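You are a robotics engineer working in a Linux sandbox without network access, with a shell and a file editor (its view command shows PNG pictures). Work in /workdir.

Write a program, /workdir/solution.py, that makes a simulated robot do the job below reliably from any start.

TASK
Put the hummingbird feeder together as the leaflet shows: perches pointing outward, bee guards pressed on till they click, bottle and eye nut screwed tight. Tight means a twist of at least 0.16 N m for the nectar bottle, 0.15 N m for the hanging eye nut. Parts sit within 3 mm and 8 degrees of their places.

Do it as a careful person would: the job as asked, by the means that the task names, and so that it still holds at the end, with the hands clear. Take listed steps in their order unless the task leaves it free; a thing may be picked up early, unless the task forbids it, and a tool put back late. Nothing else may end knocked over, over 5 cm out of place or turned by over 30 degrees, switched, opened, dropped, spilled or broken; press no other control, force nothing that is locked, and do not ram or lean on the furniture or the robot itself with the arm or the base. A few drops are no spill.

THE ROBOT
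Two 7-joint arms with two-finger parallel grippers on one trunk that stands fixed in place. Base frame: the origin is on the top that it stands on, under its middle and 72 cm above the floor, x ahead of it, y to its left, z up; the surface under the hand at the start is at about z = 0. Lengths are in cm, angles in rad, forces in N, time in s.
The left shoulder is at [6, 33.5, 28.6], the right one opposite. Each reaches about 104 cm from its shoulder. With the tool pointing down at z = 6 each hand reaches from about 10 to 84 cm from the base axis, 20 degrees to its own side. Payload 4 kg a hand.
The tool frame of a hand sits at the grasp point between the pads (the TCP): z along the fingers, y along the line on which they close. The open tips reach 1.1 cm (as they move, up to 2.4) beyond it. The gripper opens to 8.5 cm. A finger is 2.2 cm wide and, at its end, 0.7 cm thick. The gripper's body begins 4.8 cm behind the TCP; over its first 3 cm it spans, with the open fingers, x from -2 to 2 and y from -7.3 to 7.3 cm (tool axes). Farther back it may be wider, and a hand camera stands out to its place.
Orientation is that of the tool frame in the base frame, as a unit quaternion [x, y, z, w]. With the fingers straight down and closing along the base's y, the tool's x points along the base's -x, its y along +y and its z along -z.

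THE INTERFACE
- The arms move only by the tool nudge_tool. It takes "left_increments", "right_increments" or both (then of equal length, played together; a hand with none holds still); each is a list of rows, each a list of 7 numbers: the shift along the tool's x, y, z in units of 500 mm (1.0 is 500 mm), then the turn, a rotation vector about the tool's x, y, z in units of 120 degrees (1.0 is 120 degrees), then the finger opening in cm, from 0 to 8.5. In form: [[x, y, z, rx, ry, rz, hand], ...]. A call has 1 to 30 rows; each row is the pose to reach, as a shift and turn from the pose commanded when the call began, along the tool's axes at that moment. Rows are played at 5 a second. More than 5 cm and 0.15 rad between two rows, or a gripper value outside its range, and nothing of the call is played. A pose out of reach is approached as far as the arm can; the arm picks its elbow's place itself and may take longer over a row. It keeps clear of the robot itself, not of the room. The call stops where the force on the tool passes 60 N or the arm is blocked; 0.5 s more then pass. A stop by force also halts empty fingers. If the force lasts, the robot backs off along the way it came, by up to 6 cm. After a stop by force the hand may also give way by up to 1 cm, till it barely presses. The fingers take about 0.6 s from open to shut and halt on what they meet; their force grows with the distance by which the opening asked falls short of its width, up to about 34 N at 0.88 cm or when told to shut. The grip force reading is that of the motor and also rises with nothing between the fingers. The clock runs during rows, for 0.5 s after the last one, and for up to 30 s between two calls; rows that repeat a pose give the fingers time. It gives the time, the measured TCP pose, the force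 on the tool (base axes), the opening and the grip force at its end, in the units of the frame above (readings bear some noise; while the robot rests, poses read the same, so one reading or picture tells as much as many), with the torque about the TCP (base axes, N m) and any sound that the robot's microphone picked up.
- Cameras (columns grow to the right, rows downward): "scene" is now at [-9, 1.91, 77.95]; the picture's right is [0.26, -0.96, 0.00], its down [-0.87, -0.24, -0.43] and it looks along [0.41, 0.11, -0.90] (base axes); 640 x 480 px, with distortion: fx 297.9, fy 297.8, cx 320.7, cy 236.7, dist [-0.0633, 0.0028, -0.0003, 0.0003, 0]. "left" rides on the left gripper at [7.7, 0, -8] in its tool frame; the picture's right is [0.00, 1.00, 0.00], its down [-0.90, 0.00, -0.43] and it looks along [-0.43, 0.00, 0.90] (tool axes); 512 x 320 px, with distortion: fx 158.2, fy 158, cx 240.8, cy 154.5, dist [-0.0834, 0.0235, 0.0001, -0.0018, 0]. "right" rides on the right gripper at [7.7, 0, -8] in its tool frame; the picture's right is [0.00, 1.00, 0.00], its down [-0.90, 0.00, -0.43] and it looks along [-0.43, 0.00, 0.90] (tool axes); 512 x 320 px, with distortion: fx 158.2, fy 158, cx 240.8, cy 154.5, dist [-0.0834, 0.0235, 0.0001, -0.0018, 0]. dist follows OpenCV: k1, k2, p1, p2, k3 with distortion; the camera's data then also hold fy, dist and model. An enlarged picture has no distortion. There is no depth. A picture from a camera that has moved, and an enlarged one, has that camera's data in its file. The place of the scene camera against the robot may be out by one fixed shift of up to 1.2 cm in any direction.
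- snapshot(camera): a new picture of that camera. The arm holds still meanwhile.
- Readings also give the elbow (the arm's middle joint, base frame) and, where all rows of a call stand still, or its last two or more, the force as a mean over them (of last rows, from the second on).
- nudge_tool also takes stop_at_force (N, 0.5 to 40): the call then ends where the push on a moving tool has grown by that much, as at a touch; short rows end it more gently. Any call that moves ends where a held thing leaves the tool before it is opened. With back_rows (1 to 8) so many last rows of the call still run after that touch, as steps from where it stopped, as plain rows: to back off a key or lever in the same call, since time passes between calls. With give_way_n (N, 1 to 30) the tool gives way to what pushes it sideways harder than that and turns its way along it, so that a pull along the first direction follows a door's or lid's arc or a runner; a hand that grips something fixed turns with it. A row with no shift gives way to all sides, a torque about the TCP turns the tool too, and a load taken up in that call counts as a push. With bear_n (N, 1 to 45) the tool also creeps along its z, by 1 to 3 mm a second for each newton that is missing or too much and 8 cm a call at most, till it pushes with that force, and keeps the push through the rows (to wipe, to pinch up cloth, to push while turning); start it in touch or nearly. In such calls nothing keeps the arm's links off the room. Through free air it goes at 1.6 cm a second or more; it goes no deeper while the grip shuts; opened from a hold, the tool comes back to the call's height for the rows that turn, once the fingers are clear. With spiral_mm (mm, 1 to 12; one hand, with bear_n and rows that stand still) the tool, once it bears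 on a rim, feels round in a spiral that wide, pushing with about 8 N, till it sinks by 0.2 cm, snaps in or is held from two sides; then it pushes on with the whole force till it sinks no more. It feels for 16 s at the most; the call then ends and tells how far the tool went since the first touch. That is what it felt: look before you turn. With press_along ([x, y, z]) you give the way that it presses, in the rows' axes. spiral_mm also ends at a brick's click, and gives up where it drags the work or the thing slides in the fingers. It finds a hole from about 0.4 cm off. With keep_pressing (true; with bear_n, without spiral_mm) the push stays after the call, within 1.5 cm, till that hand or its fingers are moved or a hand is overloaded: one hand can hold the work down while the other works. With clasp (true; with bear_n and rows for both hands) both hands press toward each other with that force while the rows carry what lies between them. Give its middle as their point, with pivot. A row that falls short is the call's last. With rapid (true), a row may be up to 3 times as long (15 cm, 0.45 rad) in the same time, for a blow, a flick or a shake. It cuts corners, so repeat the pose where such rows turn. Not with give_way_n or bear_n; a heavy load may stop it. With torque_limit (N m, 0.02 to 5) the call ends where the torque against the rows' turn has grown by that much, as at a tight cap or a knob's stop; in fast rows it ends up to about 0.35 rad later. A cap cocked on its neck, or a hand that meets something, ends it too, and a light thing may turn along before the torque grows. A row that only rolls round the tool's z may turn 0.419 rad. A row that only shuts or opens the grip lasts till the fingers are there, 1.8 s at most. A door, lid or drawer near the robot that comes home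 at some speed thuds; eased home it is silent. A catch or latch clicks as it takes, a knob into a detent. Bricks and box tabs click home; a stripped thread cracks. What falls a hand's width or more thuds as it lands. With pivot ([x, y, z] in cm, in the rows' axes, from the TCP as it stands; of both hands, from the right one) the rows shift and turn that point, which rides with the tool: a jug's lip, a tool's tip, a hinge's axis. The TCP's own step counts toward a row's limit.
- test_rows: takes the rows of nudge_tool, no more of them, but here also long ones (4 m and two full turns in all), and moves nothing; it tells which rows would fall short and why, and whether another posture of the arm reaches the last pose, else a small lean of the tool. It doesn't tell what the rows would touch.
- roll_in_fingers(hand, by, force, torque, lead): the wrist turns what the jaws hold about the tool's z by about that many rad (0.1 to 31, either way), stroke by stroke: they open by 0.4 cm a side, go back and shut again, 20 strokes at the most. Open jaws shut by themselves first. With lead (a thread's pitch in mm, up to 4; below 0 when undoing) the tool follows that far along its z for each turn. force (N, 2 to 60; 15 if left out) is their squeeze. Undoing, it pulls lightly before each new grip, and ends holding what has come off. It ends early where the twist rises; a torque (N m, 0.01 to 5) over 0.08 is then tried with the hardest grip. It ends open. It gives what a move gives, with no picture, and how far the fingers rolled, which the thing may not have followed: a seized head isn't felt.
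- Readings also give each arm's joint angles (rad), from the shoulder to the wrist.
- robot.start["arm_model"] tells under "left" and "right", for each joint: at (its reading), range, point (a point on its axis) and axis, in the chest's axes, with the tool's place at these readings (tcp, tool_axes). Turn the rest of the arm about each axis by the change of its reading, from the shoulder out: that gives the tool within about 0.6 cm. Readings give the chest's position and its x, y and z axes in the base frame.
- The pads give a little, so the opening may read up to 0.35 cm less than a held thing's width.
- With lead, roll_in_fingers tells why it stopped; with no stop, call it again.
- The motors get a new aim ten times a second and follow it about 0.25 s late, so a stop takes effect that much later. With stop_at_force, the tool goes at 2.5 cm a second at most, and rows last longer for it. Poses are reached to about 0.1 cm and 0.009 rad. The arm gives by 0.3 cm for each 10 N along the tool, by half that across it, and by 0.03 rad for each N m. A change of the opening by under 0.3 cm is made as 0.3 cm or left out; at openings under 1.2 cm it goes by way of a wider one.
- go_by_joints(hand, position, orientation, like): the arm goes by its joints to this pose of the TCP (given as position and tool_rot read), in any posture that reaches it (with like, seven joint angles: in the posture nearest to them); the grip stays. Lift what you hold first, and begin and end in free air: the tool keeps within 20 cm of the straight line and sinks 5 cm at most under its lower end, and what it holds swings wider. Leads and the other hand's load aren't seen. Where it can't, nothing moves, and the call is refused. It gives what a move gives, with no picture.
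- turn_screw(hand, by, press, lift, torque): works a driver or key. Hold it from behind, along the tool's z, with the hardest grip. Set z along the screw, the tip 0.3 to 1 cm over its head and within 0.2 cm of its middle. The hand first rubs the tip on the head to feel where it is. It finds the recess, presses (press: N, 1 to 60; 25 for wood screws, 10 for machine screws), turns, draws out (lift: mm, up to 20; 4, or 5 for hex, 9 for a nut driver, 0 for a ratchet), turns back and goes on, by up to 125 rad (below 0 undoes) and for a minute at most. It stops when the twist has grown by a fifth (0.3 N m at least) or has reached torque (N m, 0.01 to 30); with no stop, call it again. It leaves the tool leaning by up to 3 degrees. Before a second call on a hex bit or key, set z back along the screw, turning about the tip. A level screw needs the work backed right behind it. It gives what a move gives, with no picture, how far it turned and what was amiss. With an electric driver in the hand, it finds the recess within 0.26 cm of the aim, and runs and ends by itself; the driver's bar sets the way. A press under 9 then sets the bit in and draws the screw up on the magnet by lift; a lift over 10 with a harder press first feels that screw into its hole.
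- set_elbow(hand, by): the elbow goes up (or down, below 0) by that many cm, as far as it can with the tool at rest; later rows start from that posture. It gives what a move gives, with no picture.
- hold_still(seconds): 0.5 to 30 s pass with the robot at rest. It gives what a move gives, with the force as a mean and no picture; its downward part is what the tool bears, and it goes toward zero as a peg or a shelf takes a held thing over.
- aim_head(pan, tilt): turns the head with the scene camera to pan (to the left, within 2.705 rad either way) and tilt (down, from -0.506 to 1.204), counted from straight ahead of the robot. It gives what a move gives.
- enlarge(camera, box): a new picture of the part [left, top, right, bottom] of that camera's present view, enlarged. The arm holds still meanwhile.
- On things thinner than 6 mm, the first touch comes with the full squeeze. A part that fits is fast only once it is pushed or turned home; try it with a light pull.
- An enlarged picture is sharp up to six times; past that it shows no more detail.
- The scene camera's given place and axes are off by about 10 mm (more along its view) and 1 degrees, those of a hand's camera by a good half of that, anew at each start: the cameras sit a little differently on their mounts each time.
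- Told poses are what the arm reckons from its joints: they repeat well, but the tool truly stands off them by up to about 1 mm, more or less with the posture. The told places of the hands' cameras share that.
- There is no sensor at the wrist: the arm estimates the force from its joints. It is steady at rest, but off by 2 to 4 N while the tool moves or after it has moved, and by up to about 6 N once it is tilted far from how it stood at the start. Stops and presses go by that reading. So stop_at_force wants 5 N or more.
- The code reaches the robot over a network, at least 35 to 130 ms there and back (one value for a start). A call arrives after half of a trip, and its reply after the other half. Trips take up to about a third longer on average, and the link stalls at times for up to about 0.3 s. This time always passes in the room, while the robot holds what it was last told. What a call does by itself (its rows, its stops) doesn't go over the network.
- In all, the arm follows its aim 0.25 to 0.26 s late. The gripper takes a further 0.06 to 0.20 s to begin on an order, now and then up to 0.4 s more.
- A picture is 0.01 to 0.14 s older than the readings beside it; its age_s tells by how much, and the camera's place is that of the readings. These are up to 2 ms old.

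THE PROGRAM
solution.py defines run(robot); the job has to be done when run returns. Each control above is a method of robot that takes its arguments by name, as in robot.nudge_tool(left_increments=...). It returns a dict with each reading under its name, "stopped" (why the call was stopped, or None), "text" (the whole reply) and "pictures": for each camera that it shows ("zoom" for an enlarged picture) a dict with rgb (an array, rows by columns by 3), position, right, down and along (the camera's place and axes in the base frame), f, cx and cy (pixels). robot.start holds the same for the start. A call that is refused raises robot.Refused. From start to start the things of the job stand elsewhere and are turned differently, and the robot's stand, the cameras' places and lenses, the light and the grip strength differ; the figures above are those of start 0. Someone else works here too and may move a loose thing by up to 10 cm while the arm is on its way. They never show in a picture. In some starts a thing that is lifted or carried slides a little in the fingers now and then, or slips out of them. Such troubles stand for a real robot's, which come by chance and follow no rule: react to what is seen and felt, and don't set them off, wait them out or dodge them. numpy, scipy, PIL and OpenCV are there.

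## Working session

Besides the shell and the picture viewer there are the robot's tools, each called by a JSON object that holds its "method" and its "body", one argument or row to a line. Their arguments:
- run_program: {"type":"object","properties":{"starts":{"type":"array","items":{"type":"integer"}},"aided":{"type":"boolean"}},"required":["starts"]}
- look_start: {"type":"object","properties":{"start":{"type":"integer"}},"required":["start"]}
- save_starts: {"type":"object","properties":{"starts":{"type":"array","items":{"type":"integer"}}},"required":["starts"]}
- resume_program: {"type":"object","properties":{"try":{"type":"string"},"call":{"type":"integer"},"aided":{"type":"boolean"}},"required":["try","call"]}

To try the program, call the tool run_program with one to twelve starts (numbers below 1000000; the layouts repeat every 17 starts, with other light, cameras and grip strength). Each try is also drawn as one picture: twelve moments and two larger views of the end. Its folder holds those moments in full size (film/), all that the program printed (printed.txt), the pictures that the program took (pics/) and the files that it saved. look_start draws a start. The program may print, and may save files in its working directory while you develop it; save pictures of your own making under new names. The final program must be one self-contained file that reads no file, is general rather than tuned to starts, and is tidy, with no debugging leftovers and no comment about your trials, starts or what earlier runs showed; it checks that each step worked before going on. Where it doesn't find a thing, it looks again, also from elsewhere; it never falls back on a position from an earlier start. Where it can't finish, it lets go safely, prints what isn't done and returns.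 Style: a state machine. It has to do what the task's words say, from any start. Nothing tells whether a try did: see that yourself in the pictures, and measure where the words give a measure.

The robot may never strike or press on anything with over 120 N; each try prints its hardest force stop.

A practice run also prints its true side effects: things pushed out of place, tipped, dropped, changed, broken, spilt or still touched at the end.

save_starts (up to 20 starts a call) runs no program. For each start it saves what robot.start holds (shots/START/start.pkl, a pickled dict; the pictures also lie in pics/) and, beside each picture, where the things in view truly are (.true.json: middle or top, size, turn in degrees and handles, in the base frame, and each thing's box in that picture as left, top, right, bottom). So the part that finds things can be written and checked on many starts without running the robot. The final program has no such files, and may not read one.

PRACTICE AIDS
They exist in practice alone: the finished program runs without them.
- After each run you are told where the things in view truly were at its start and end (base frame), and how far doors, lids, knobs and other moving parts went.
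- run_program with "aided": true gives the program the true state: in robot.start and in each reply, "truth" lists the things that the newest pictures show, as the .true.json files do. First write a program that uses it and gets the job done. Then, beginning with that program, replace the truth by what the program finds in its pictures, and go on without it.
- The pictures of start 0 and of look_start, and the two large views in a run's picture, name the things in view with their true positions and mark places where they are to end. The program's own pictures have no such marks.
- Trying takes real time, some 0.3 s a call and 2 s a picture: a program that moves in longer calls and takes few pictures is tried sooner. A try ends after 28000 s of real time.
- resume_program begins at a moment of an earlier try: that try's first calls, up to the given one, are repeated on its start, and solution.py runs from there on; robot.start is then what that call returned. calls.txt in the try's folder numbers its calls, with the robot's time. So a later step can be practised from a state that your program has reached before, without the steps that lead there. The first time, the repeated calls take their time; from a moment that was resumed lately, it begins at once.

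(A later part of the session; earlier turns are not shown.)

View /workdir/tmp/a.png

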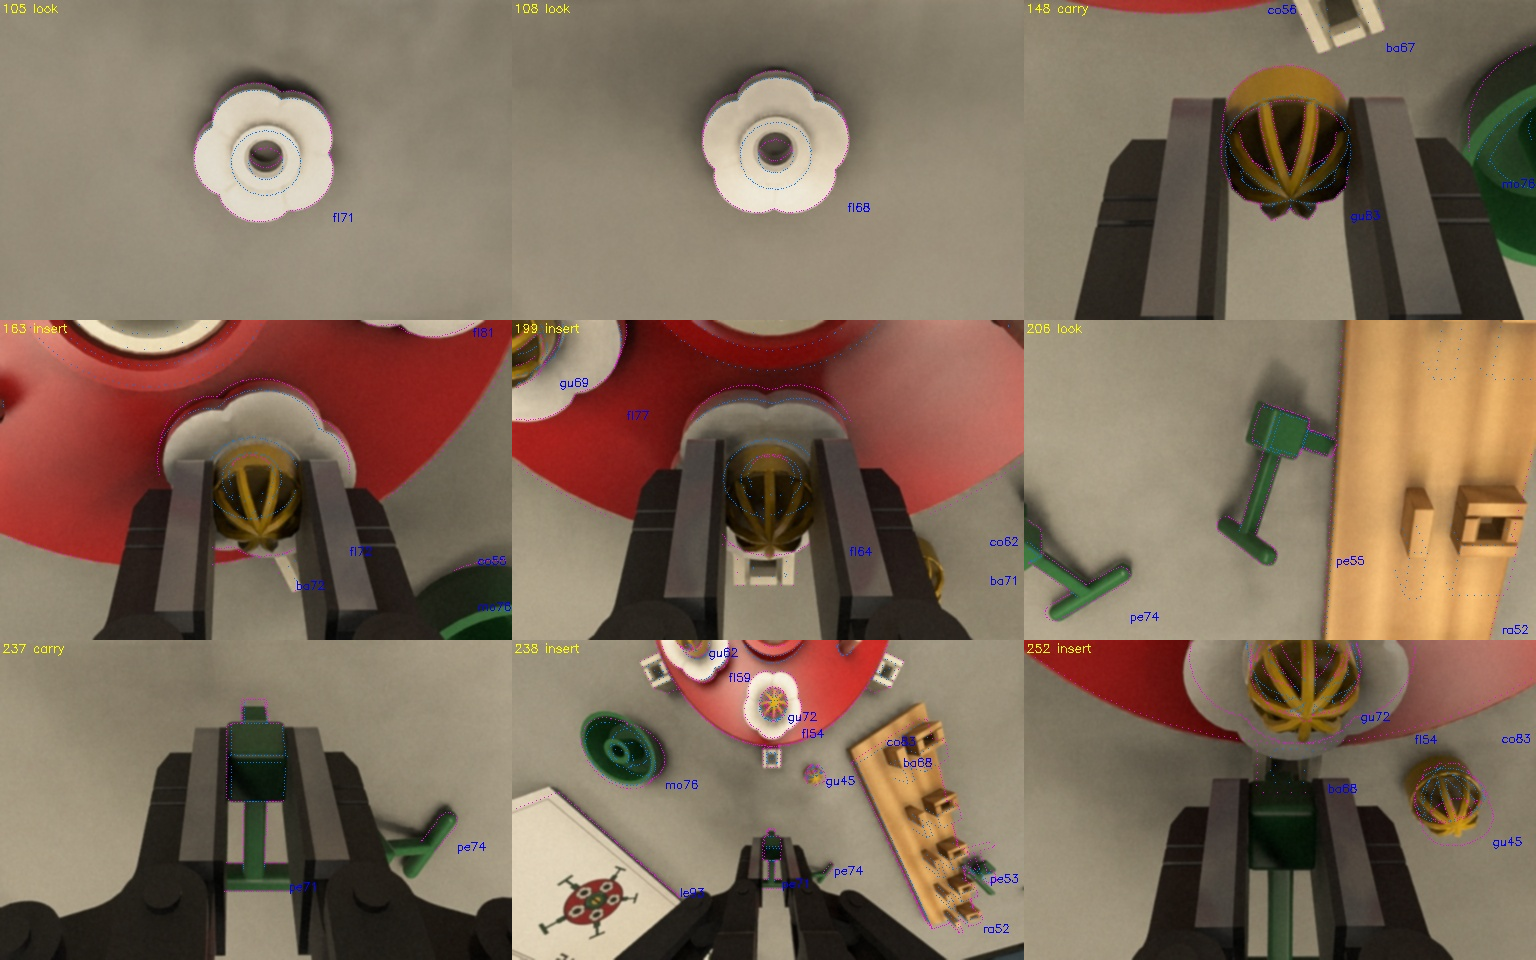

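```bash
cd /workdir && ls && wc -l src/*.py && cat src/a_frames.py src/b_solids.py src/c_parts.py
```

```text
build.py
dev.py
ed.py
explib.py
mont.py
pics
runs
shots
solution.py
src
start0
tmp
vm.py
   122 src/a_frames.py
   104 src/b_solids.py
   172 src/c_parts.py
   175 src/d_kin.py
   387 src/e_vision.py
   282 src/f_finding.py
   146 src/g_robot.py
   143 src/h_world.py
   303 src/i_plan.py
   310 src/j_job.py
  2144 total
"""Assembles the hummingbird feeder in the leaflet's order.

Lengths are in cm, angles in rad; poses are 4 x 4 matrices in the base frame.
"""
import collections
import copy
import functools
import itertools

import cv2
import numpy as np
from scipy.optimize import least_squares
from scipy.spatial import cKDTree
from scipy.spatial.distance import cdist
from scipy.spatial.transform import Rotation

PI = np.pi
DEG = PI / 180
X, Y, Z = np.eye(3)
HANDS = ("left", "right")


class Trouble(Exception):
    """A step did not work out; the state machine decides what comes next."""


# ---------------------------------------------------------------- frames

def frame(rot=None, pos=None):
    pose = np.eye(4)
    if rot is not None:
        pose[:3, :3] = rot
    if pos is not None:
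        pose[:3, 3] = pos
    return pose


def shift(x, y=None, z=None):
    return frame(pos=x if y is None else (x, y, z))


def turn(vector):
    return frame(Rotation.from_rotvec(vector).as_matrix())


def turn_about(vector, point):
    return shift(point) @ turn(vector) @ shift(-np.asarray(point))


def inverse(pose):
    return frame(pose[:3, :3].T, -pose[:3, :3].T @ pose[:3, 3])


def carry(pose, points):
    """Points given in the frame (or frames) `pose`, in the base frame."""
    return np.asarray(points, float) @ np.swapaxes(pose[..., :3, :3], -1, -2) + (
        pose[..., None, :3, 3] if pose.ndim > 2 else pose[:3, 3])


def norm(vector):
    return np.sqrt(np.einsum("...i,...i", vector, vector))


def unit(vector):
    vector = np.asarray(vector, float)
    return vector / np.maximum(norm(vector), 1e-12)[..., None]


def cross(a, b):
    a, b = np.asarray(a), np.asarray(b)
    return a[..., [1, 2, 0]] * b[..., [2, 0, 1]] - a[..., [2, 0, 1]] * b[..., [1, 2, 0]]


def rotvec(rot):
    return Rotation.from_matrix(rot).as_rotvec()


def gap(a, b):
    """Distance and angle between two poses."""
    return norm(a[:3, 3] - b[:3, 3]), norm(rotvec(a[:3, :3].T @ b[:3, :3]))


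def angle(a, b):
    return np.arccos(np.clip(np.sum(unit(a) * unit(b), axis=-1), -1, 1))


def wrap(value, period=2 * PI):
    return (value + period / 2) % period - period / 2


def swing(a, b):
    """The least rotation that takes direction a to direction b."""
    axis = cross(a, b)
    if norm(axis) < 1e-9:
        axis = cross(a, X if abs(unit(a)[0]) < 0.9 else Y)
    return turn(unit(axis) * angle(a, b))


def blend(a, b, share):
    """The pose that lies a share of the way from a to b."""
    rot = Rotation.from_rotvec(share * rotvec(a[:3, :3].T @ b[:3, :3])).as_matrix()
    return frame(a[:3, :3] @ rot, a[:3, 3] + share * (b[:3, 3] - a[:3, 3]))


def between(a, b, step, turn_step=0.12):
    """Evenly spaced poses after a, up to b."""
    length, twist = gap(a, b)
    count = int(max(1, np.ceil(length / step - 1e-6), np.ceil(twist / turn_step - 1e-6)))
    return [blend(a, b, (k + 1) / count) for k in range(count)]


def heading(pose):
    return np.arctan2(pose[1, 0], pose[0, 0])


def pointing(azimuth, lean=0.0):
    """Tool orientation with the fingers leaning from straight down toward the azimuth.

    For a positive lean the camera is underneath, for a negative one on top.
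    """
    return turn(Z * azimuth) @ turn(Y * (PI - lean))


# ---------------------------------------------------------------- solids

def skin(rings):
    """The closed mesh over rings of points, each counter-clockwise seen from the next."""
    rings = np.asarray(rings, float)
    count, around = rings.shape[:2]
    here = np.arange(count * around).reshape(count, around)
    beside = np.roll(here, -1, axis=1)
    quads = np.stack([here[:-1], beside[:-1], beside[1:], here[1:]], -1).reshape(-1, 4)
    return rings.reshape(-1, 3), np.vstack([quads[:, :3], quads[:, [0, 2, 3]]])


def lathe(profile, sides=24, scale=1.0):
    """A profile of (radius, height) turned about z, listed up the outside and down the inside."""
    phi = np.arange(sides) * 2 * PI / sides
    return skin([np.column_stack([r * scale * np.cos(phi), r * scale * np.sin(phi), np.full(sides, z)])
                 for r, z in profile])


def prism(outline, bottom, top, bevel=0.0):
    """A convex counter-clockwise outline drawn up along z."""
    outline = np.asarray(outline, float)
    middle = outline.mean(axis=0)
    inset = outline - bevel * np.sign(outline - middle)
    levels = [(0 * outline + middle, bottom), (inset, bottom), (outline, bottom + bevel),
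              (outline, top - bevel), (inset, top), (0 * outline + middle, top)]
    return skin([np.column_stack([ring, np.full(len(ring), z)]) for ring, z in levels])


def block(xs, ys, zs, bevel=0.0):
    (x0, x1), (y0, y1), b = xs, ys, bevel
    return prism([(x0 + b, y0), (x1 - b, y0), (x1, y0 + b), (x1, y1 - b),
                  (x1 - b, y1), (x0 + b, y1), (x0, y1 - b), (x0, y0 + b)], *zs, bevel)


def placed(pose, mesh):
    return carry(pose, mesh[0]), mesh[1]


def rod(start, end, radius, sides=12):
    """A capsule."""
    along = np.subtract(end, start)
    arc = np.linspace(0, PI / 2, 4)
    profile = [(radius * np.sin(a), -radius * np.cos(a)) for a in arc]
    profile += [(radius * np.cos(a), norm(along) + radius * np.sin(a)) for a in arc]
    return placed(shift(start) @ swing(Z, along), lathe(profile, sides))


def hoop(radius, wire, sides=16):
    arc = np.arange(13) * PI / 6
    return lathe(zip(radius + wire * np.cos(arc), wire * np.sin(arc)), sides)


def repeated(count, *meshes):
    return [placed(turn(Z * 2 * PI * k / count), mesh) for k in range(count) for mesh in meshes]


def thinned(points, spacing):
    cells = np.floor(points / spacing + 0.5).astype(np.int64) @ [1 << 40, 1 << 20, 1]
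    return points[np.unique(cells, return_index=True)[1]]


class Solid:
    """A shape made of closed meshes, with the edges that a camera can see of it."""

    def __init__(self, *meshes, spacing=0.3):
        points, faces, count = [], [], 0
        for corners, triangles in meshes:
            _, first, merged = np.unique(corners.round(5) + 0.0, axis=0, return_index=True, return_inverse=True)
            points.append(corners[first])
            faces.append(merged.ravel()[triangles] + count)
            count += len(first)
        self.points, faces = np.vstack(points), np.vstack(faces)
        a, b, c = self.points[faces].transpose(1, 0, 2)
        normals = cross(b - a, c - a)
        real = norm(normals) > 1e-8
        self.faces, self.normals = faces[real], unit(normals[real])
        ends = np.sort(self.faces[:, [0, 1, 1, 2, 2, 0]].reshape(-1, 2), axis=1)
        order = np.lexsort(ends.T)
        twin = np.flatnonzero((ends[order[1:]] == ends[order[:-1]]).all(axis=1))
        sides = np.column_stack([order[twin], order[twin + 1]]) // 3
        bend = angle(self.normals[sides[:, 0]], self.normals[sides[:, 1]])
        bent = bend > 1e-3
        self.edges, self.sides, self.sharp = ends[order[twin]][bent], sides[bent], bend[bent] > 40 * DEG
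        self.low, self.high = self.points.min(axis=0), self.points.max(axis=0)
        self.middle = (self.low + self.high) / 2
        self.radius = norm(self.points - self.middle).max()
        self.cloud = self.surface(spacing)

    def surface(self, spacing):
        """Points spread evenly over the faces."""
        corners = self.points[self.faces]
        steps = np.ceil(2 * norm(corners - np.roll(corners, 1, axis=1)).max(axis=1) / spacing).astype(int)
        cloud = []
        for count in np.unique(steps):
            i, j = np.triu_indices(count + 1)
            cloud.append((np.column_stack([i, j - i, count - j]) / count @ corners[steps == count]).reshape(-1, 3))
        return thinned(np.vstack(cloud), spacing)

    def facing(self, eye):
        """Which faces are turned toward a point given in the solid's frame."""
        return np.sum((eye - self.points[self.faces[:, 0]]) * self.normals, axis=1) > 0


# ---------------------------------------------------------------- the things on the table

class Grip:
    """A way to pinch a part: the closing axis, the places that the pads should cover, and the width."""

    def __init__(self, axis, places, width, exact=True):
        self.axis, self.places, self.width, self.exact = unit(axis), np.array(places, float), width, exact


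def round_grips(width, heights, count=12, spread=0.0, off_centre=0.0):
    """Grips across the z axis, from evenly spaced sides."""
    return [Grip(turn(Z * a)[:3, 0], carry(turn(Z * a), [(off_centre * (-1) ** k, y, z) for z in heights
                                                       for y in {-spread, 0.0, spread}]), width)
            for k, a in enumerate(np.arange(count) * 2 * PI / count)]


class Kind:
    """A sort of thing. Its z axis points up when it is assembled.

    period: the turn about z that leaves it looking the same, 0 if any does.
    rests: the (tilt, spin) angles in degrees at which it lies on a table, the handiest first.
    leans: other tilts at which it may be found.
    drops: how far it may be tipped from its handiest rest and still fall back when it is let go.
    """

    def __init__(self, name, meshes, colour=None, count=1, period=2 * PI, rests=((0, 0),), leans=(),
                 drops=(), grips=(), inner=1.0, spacing=0.25):
        self.name, self.colour, self.count, self.period = name, colour, count, period
        self.grips, self.inner = list(grips), inner
        self.solid = Solid(*meshes, spacing=spacing)
        self.tree = cKDTree(self.solid.cloud)
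        self.spacing, self.paints = spacing, [(colour, self.solid)]
        self.girth = norm(self.solid.points[:, :2]).max()
        self.balls = np.pad(thinned(self.solid.cloud, self.solid.radius / 3.5), ((0, 0), (0, 1)), constant_values=0.1)
        self.twins = [turn(Z * a) for a in np.arange(0, 2 * PI - 0.01, period or PI / 6)]
        self.rests = [turn(Y * tilt * DEG) @ turn(Z * spin * DEG) for tilt, spin in rests]
        self.drops = [[turn(turn(Z * a)[:3, 1] * tip * DEG) @ self.rests[0] for a in np.arange(16 if tip else 1) * PI / 8]
                      for tip in drops]
        spins = np.arange(0, period, PI / 6) if period > PI / 2 else [0.0]
        tipped = [turn(Y * tilt * DEG) @ turn(Z * spin) for tilt in leans for spin in spins]
        self.attitudes, self.resting = [], []
        for k, lie in enumerate(self.rests + tipped):
            span = max(period, 0.1) if abs(lie[2, 2]) > 0.999 else 2 * PI
            yaws = np.arange(0, span - 0.01, np.clip(0.8 / self.solid.radius, 4 * DEG, 15 * DEG))
            self.attitudes += [self.lowered(turn(Z * yaw) @ lie) for yaw in yaws]
            self.resting += [k < len(rests)] * len(yaws)
        self.attitudes, self.resting = np.array(self.attitudes), np.array(self.resting)

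    def lowered(self, pose, level=0.0):
        """The pose, moved up or down until the lowest point is at a level."""
        return shift(0, 0, level - carry(pose, self.solid.points)[:, 2].min()) @ pose

    def twin_near(self, pose, other):
        """Of the poses that look like the given one, the nearest to another."""
        rot = pose[:3, :3].T @ other[:3, :3]
        spin = np.arctan2(rot[1, 0] - rot[0, 1], rot[0, 0] + rot[1, 1])
        return pose @ turn(Z * (spin - wrap(spin, self.period) if self.period else spin))

    def at_rest(self, pose):
        """The nearest pose in which it would lie on the table, and how far it has to tip for that."""
        up = pose[2, :3]
        ups = [(rest @ twin)[2, :3] for rest in self.rests for twin in self.twins]
        if self.period < PI / 2:
            ups = [np.r_[unit(up[:2] + 1e-9) * norm(other[:2]), other[2]] for other in ups]
        nearest = min(ups, key=lambda other: angle(up, other))
        tip = rotvec(swing(pose[:3, :3] @ nearest, Z)[:3, :3])
        return self.lowered(turn_about(tip, carry(pose, self.solid.middle)) @ pose), norm(tip)


def pipe(inner, outer, bottom, top, sides=24):
    return lathe([(inner, bottom), (outer, bottom), (outer, top), (inner, top), (inner, bottom)], sides)


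def disc(radius, bottom, top, sides=24):
    return lathe([(0, bottom), (radius, bottom), (radius, top), (0, top)], sides)


def basin_meshes():
    dish = lathe([(0, 0), (7.02, 0), (7.02, 2.0), (6.62, 2.0), (6.62, 0.3), (1.6, 0.3), (1.6, 3.4),
                  (1.32, 3.4), (1.32, 1.0), (0, 1.0)], 48)
    tube = lathe([(0, 0.25), (0.37, 0.25), (0.37, 3.9), (0.3, 4.08), (0.17, 4.08), (0.17, 4.05), (0, 4.05)], 16)
    socket = lathe([(0, 0), (0.72, 0), (0.72, 1.8), (0.44, 1.8), (0.325, 1.65), (0.325, 0.4), (0, 0.4)],
                   4, np.sqrt(2))
    return [dish] + repeated(5, placed(shift(TUBE_CIRCLE, 0, 0), tube),
                             placed(shift(SOCKET_CIRCLE, 0, 0) @ turn(Z * PI / 4), socket))


def cover_meshes():
    plate = lathe([(1.9, 0), (7.2, 0), (7.2, 0.35), (2.3, 0.35), (2.3, 1.4), (1.9, 1.4), (1.9, 0)], 48)
    return [plate] + repeated(5, placed(shift(TUBE_CIRCLE, 0, 0), disc(0.485, 0.34, 0.355, 16)))


def flower_meshes():
    phi = np.arange(40) * PI / 20
    aside = wrap(phi, 2 * PI / 5) / (PI / 5)
    edge = 1.905 - 0.2 * aside ** 2 - 0.05 * aside ** 4
    rings = [(0.7, 0.2), (edge, 0.37), (edge, 0.89), (0.7, 0.75), (0.7, 0.2)]
    petals = skin([np.column_stack([r * np.cos(phi), r * np.sin(phi), z + 0 * phi]) for r, z in rings])
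    return [petals, lathe([(0.45, 0), (0.91, 0), (0.91, 0.9), (0.575, 0.9), (0.45, 0.77), (0.45, 0)])]


def guard_meshes():
    arc, around = np.linspace(0, PI, 9)[:, None], np.arange(10) * PI / 5
    out = 0.08 * np.cos(around)
    rib = skin(np.stack([(0.74 + out) * np.cos(arc), 0.08 * np.sin(around) + 0 * arc,
                         0.7 + (0.85 + out) * np.sin(arc)], -1))
    return [pipe(0.79, 0.85, 0, 0.76)] + [placed(turn(Z * k * PI / 4), rib) for k in range(4)]


def perch_meshes():
    return [block((-0.6, 0.6), (-0.62, 0.62), (0, 1.2), 0.1), block((-0.29, 0.29), (-0.29, 0.29), (-1.3, 0.1), 0.05),
            rod((0, 0, 0.66), (3.42, 0, 0.66), 0.25), rod((3.42, -1.49, 0.66), (3.42, 1.49, 0.66), 0.31)]


def perch_grips():
    face = [(x, 0, z) for x in (-0.35, 0.35) for z in (0.35, 0.85)]
    shaft = [(x, 0, 0.66) for x in (1.2, 1.85, 2.5)]
    ends = [(1.56, y, 0.66) for y in (-0.4, 0, 0.4)]
    return ([Grip(side * Y, face, 1.24) for side in (1, -1)]
            + [Grip((0, np.cos(a), np.sin(a)), shaft, 0.5, exact=False) for a in np.arange(16) * PI / 8]
            + [Grip(side * X, ends, 4.33, exact=False) for side in (1, -1)])


def bottle_meshes():
    return [lathe([(0, 0), (1.2, 0), (1.2, 1.4), (2.17, 1.4), (2.17, 1.9), (1.4, 1.9), (2.5, 3.4), (2.8, 4.2),
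                   (2.8, 12.3), (2.7, 12.65), (2.45, 12.9), (2.45, 13.35), (0, 13.35)], 32)]


def rack_meshes():
    posts = [block((-0.88, 0.88), (0.82, 2.58), (0.5, 2.6)), block((-0.8, 0.8), (-0.75, -0.25), (0.5, 2.95))]
    return [block((-15.45, 15.45), (-2.93, 2.93), (0, 1.1))] + [
        placed(shift(6.6 * k, 0, 0), post) for k in range(-2, 3) for post in posts]


TUBE_CIRCLE, SOCKET_CIRCLE, FIFTH = 4.7, 8.15, 2 * PI / 5
STUD = disc(0.38, 13.3, 16.35, 16)
TUMBLED = np.arange(20, 180, 20)

BASIN = Kind("basin", basin_meshes(), "white", period=FIFTH)
COVER = Kind("cover", cover_meshes(), "red", period=FIFTH, leans=(10, 20), grips=round_grips(4.6, (0.8, 1.2), 20))
COVER.paints.append(("white", Solid(disc(1.9, 0, 1.4))))
FLOWER = Kind("flower", flower_meshes(), "white", 5, FIFTH, ((0, 0), (180, 0)), TUMBLED, (0, 30, 50, 62),
              round_grips(3.6, (0.65,), 10, 0.7, 0.09), spacing=0.15)
GUARD = Kind("bee guard", guard_meshes(), "gold", 5, PI / 4, ((0, 0), (90, 0), (117, 0)), (20, 40, 60, 140, 160, 180),
             (0, 12, 24), round_grips(1.7, (0.3, 0.5, 0.7), 16), inner=0.5, spacing=0.1)
PERCH = Kind("perch", perch_meshes(), "green", 5, rests=((24, 0), (177, 0), (88, 108), (88, -108)), leans=TUMBLED,
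             drops=(0, 15, 28, 45), grips=perch_grips(), inner=0.3, spacing=0.15)
BOTTLE = Kind("bottle", bottle_meshes() + [STUD], "red", period=0, rests=((90, 0), (0, 0)), leans=(70, 80, 100, 110),
              grips=round_grips(5.6, (10.2, 10.8, 11.4)) + round_grips(5.6, (7.4, 8.0, 8.6)), spacing=0.35)
BOTTLE.paints += [("gold", Solid(STUD)), ("white", BOTTLE.solid)]
MOAT = Kind("ant moat", [lathe([(0.45, 0), (2.25, 0), (2.66, 2.15), (2.38, 2.15), (2.0, 0.3), (0.9, 0.3), (0.9, 2.0),
                                (0.57, 2.0), (0.45, 1.85), (0.45, 0)], 32)],
            "green", period=0, rests=((0, 0), (180, 0)), leans=TUMBLED, drops=(0, 25, 45, 57),
            grips=round_grips(5.3, (1.5, 1.8, 2.1)))
MOAT.paints.append(("white", MOAT.solid))
NUT = Kind("eye nut", [lathe([(0, 0.9), (0.5, 0.9), (0.5, 0), (1.19, 0), (1.19, 1.12), (0, 1.12)]),
                       placed(shift(0, 0, 2.6) @ turn(Y * PI / 2), hoop(1.2, 0.235))],
           "gold", period=PI, rests=((0, 0), (109, 0)), leans=TUMBLED, drops=(0, 12, 24), spacing=0.15,
           grips=round_grips(2.37, (0.4, 0.7, 1.0), 4)
           + [Grip(side * Y, [(0, 0, z) for z in (2.3, 2.6, 2.9)], 2.87, exact=False) for side in (1, -1)])
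RACK = Kind("rack", rack_meshes(), "wood", inner=0.5, spacing=0.35)
STAND = Kind("stand", [block((-3.55, 3.55), (-3.55, 3.55), (0, 1.1)), pipe(1.3, 2.4, 0.5, 2.75)], "wood",
             period=PI / 2, inner=0.5, spacing=0.3)
SHEET = turn(Y * PI / 6)
LEAFLET = Kind("leaflet", [placed(SHEET, block((0, 0.3), (-21.2, 21.2), (0, 30.3))),
                           block((0, 18.8), (-21.2, 21.2), (0, 0.2))], inner=0.0, spacing=1.0)
LEAFLET.paints = [(colour, LEAFLET.solid) for colour in ("red", "green", "gold", "wood", "white")]
TABLE_SIZE = np.array([123.5, 86.0])
TABLE = Kind("table", [block(*np.outer(TABLE_SIZE, [-0.5, 0.5]), (-0.05, 0))], period=PI, inner=0.0, spacing=10)
PARTS = (COVER, FLOWER, GUARD, PERCH, BOTTLE, MOAT, NUT)
BY_SIZE = (COVER, BOTTLE, RACK, STAND, MOAT, FLOWER, PERCH, NUT, GUARD)
```

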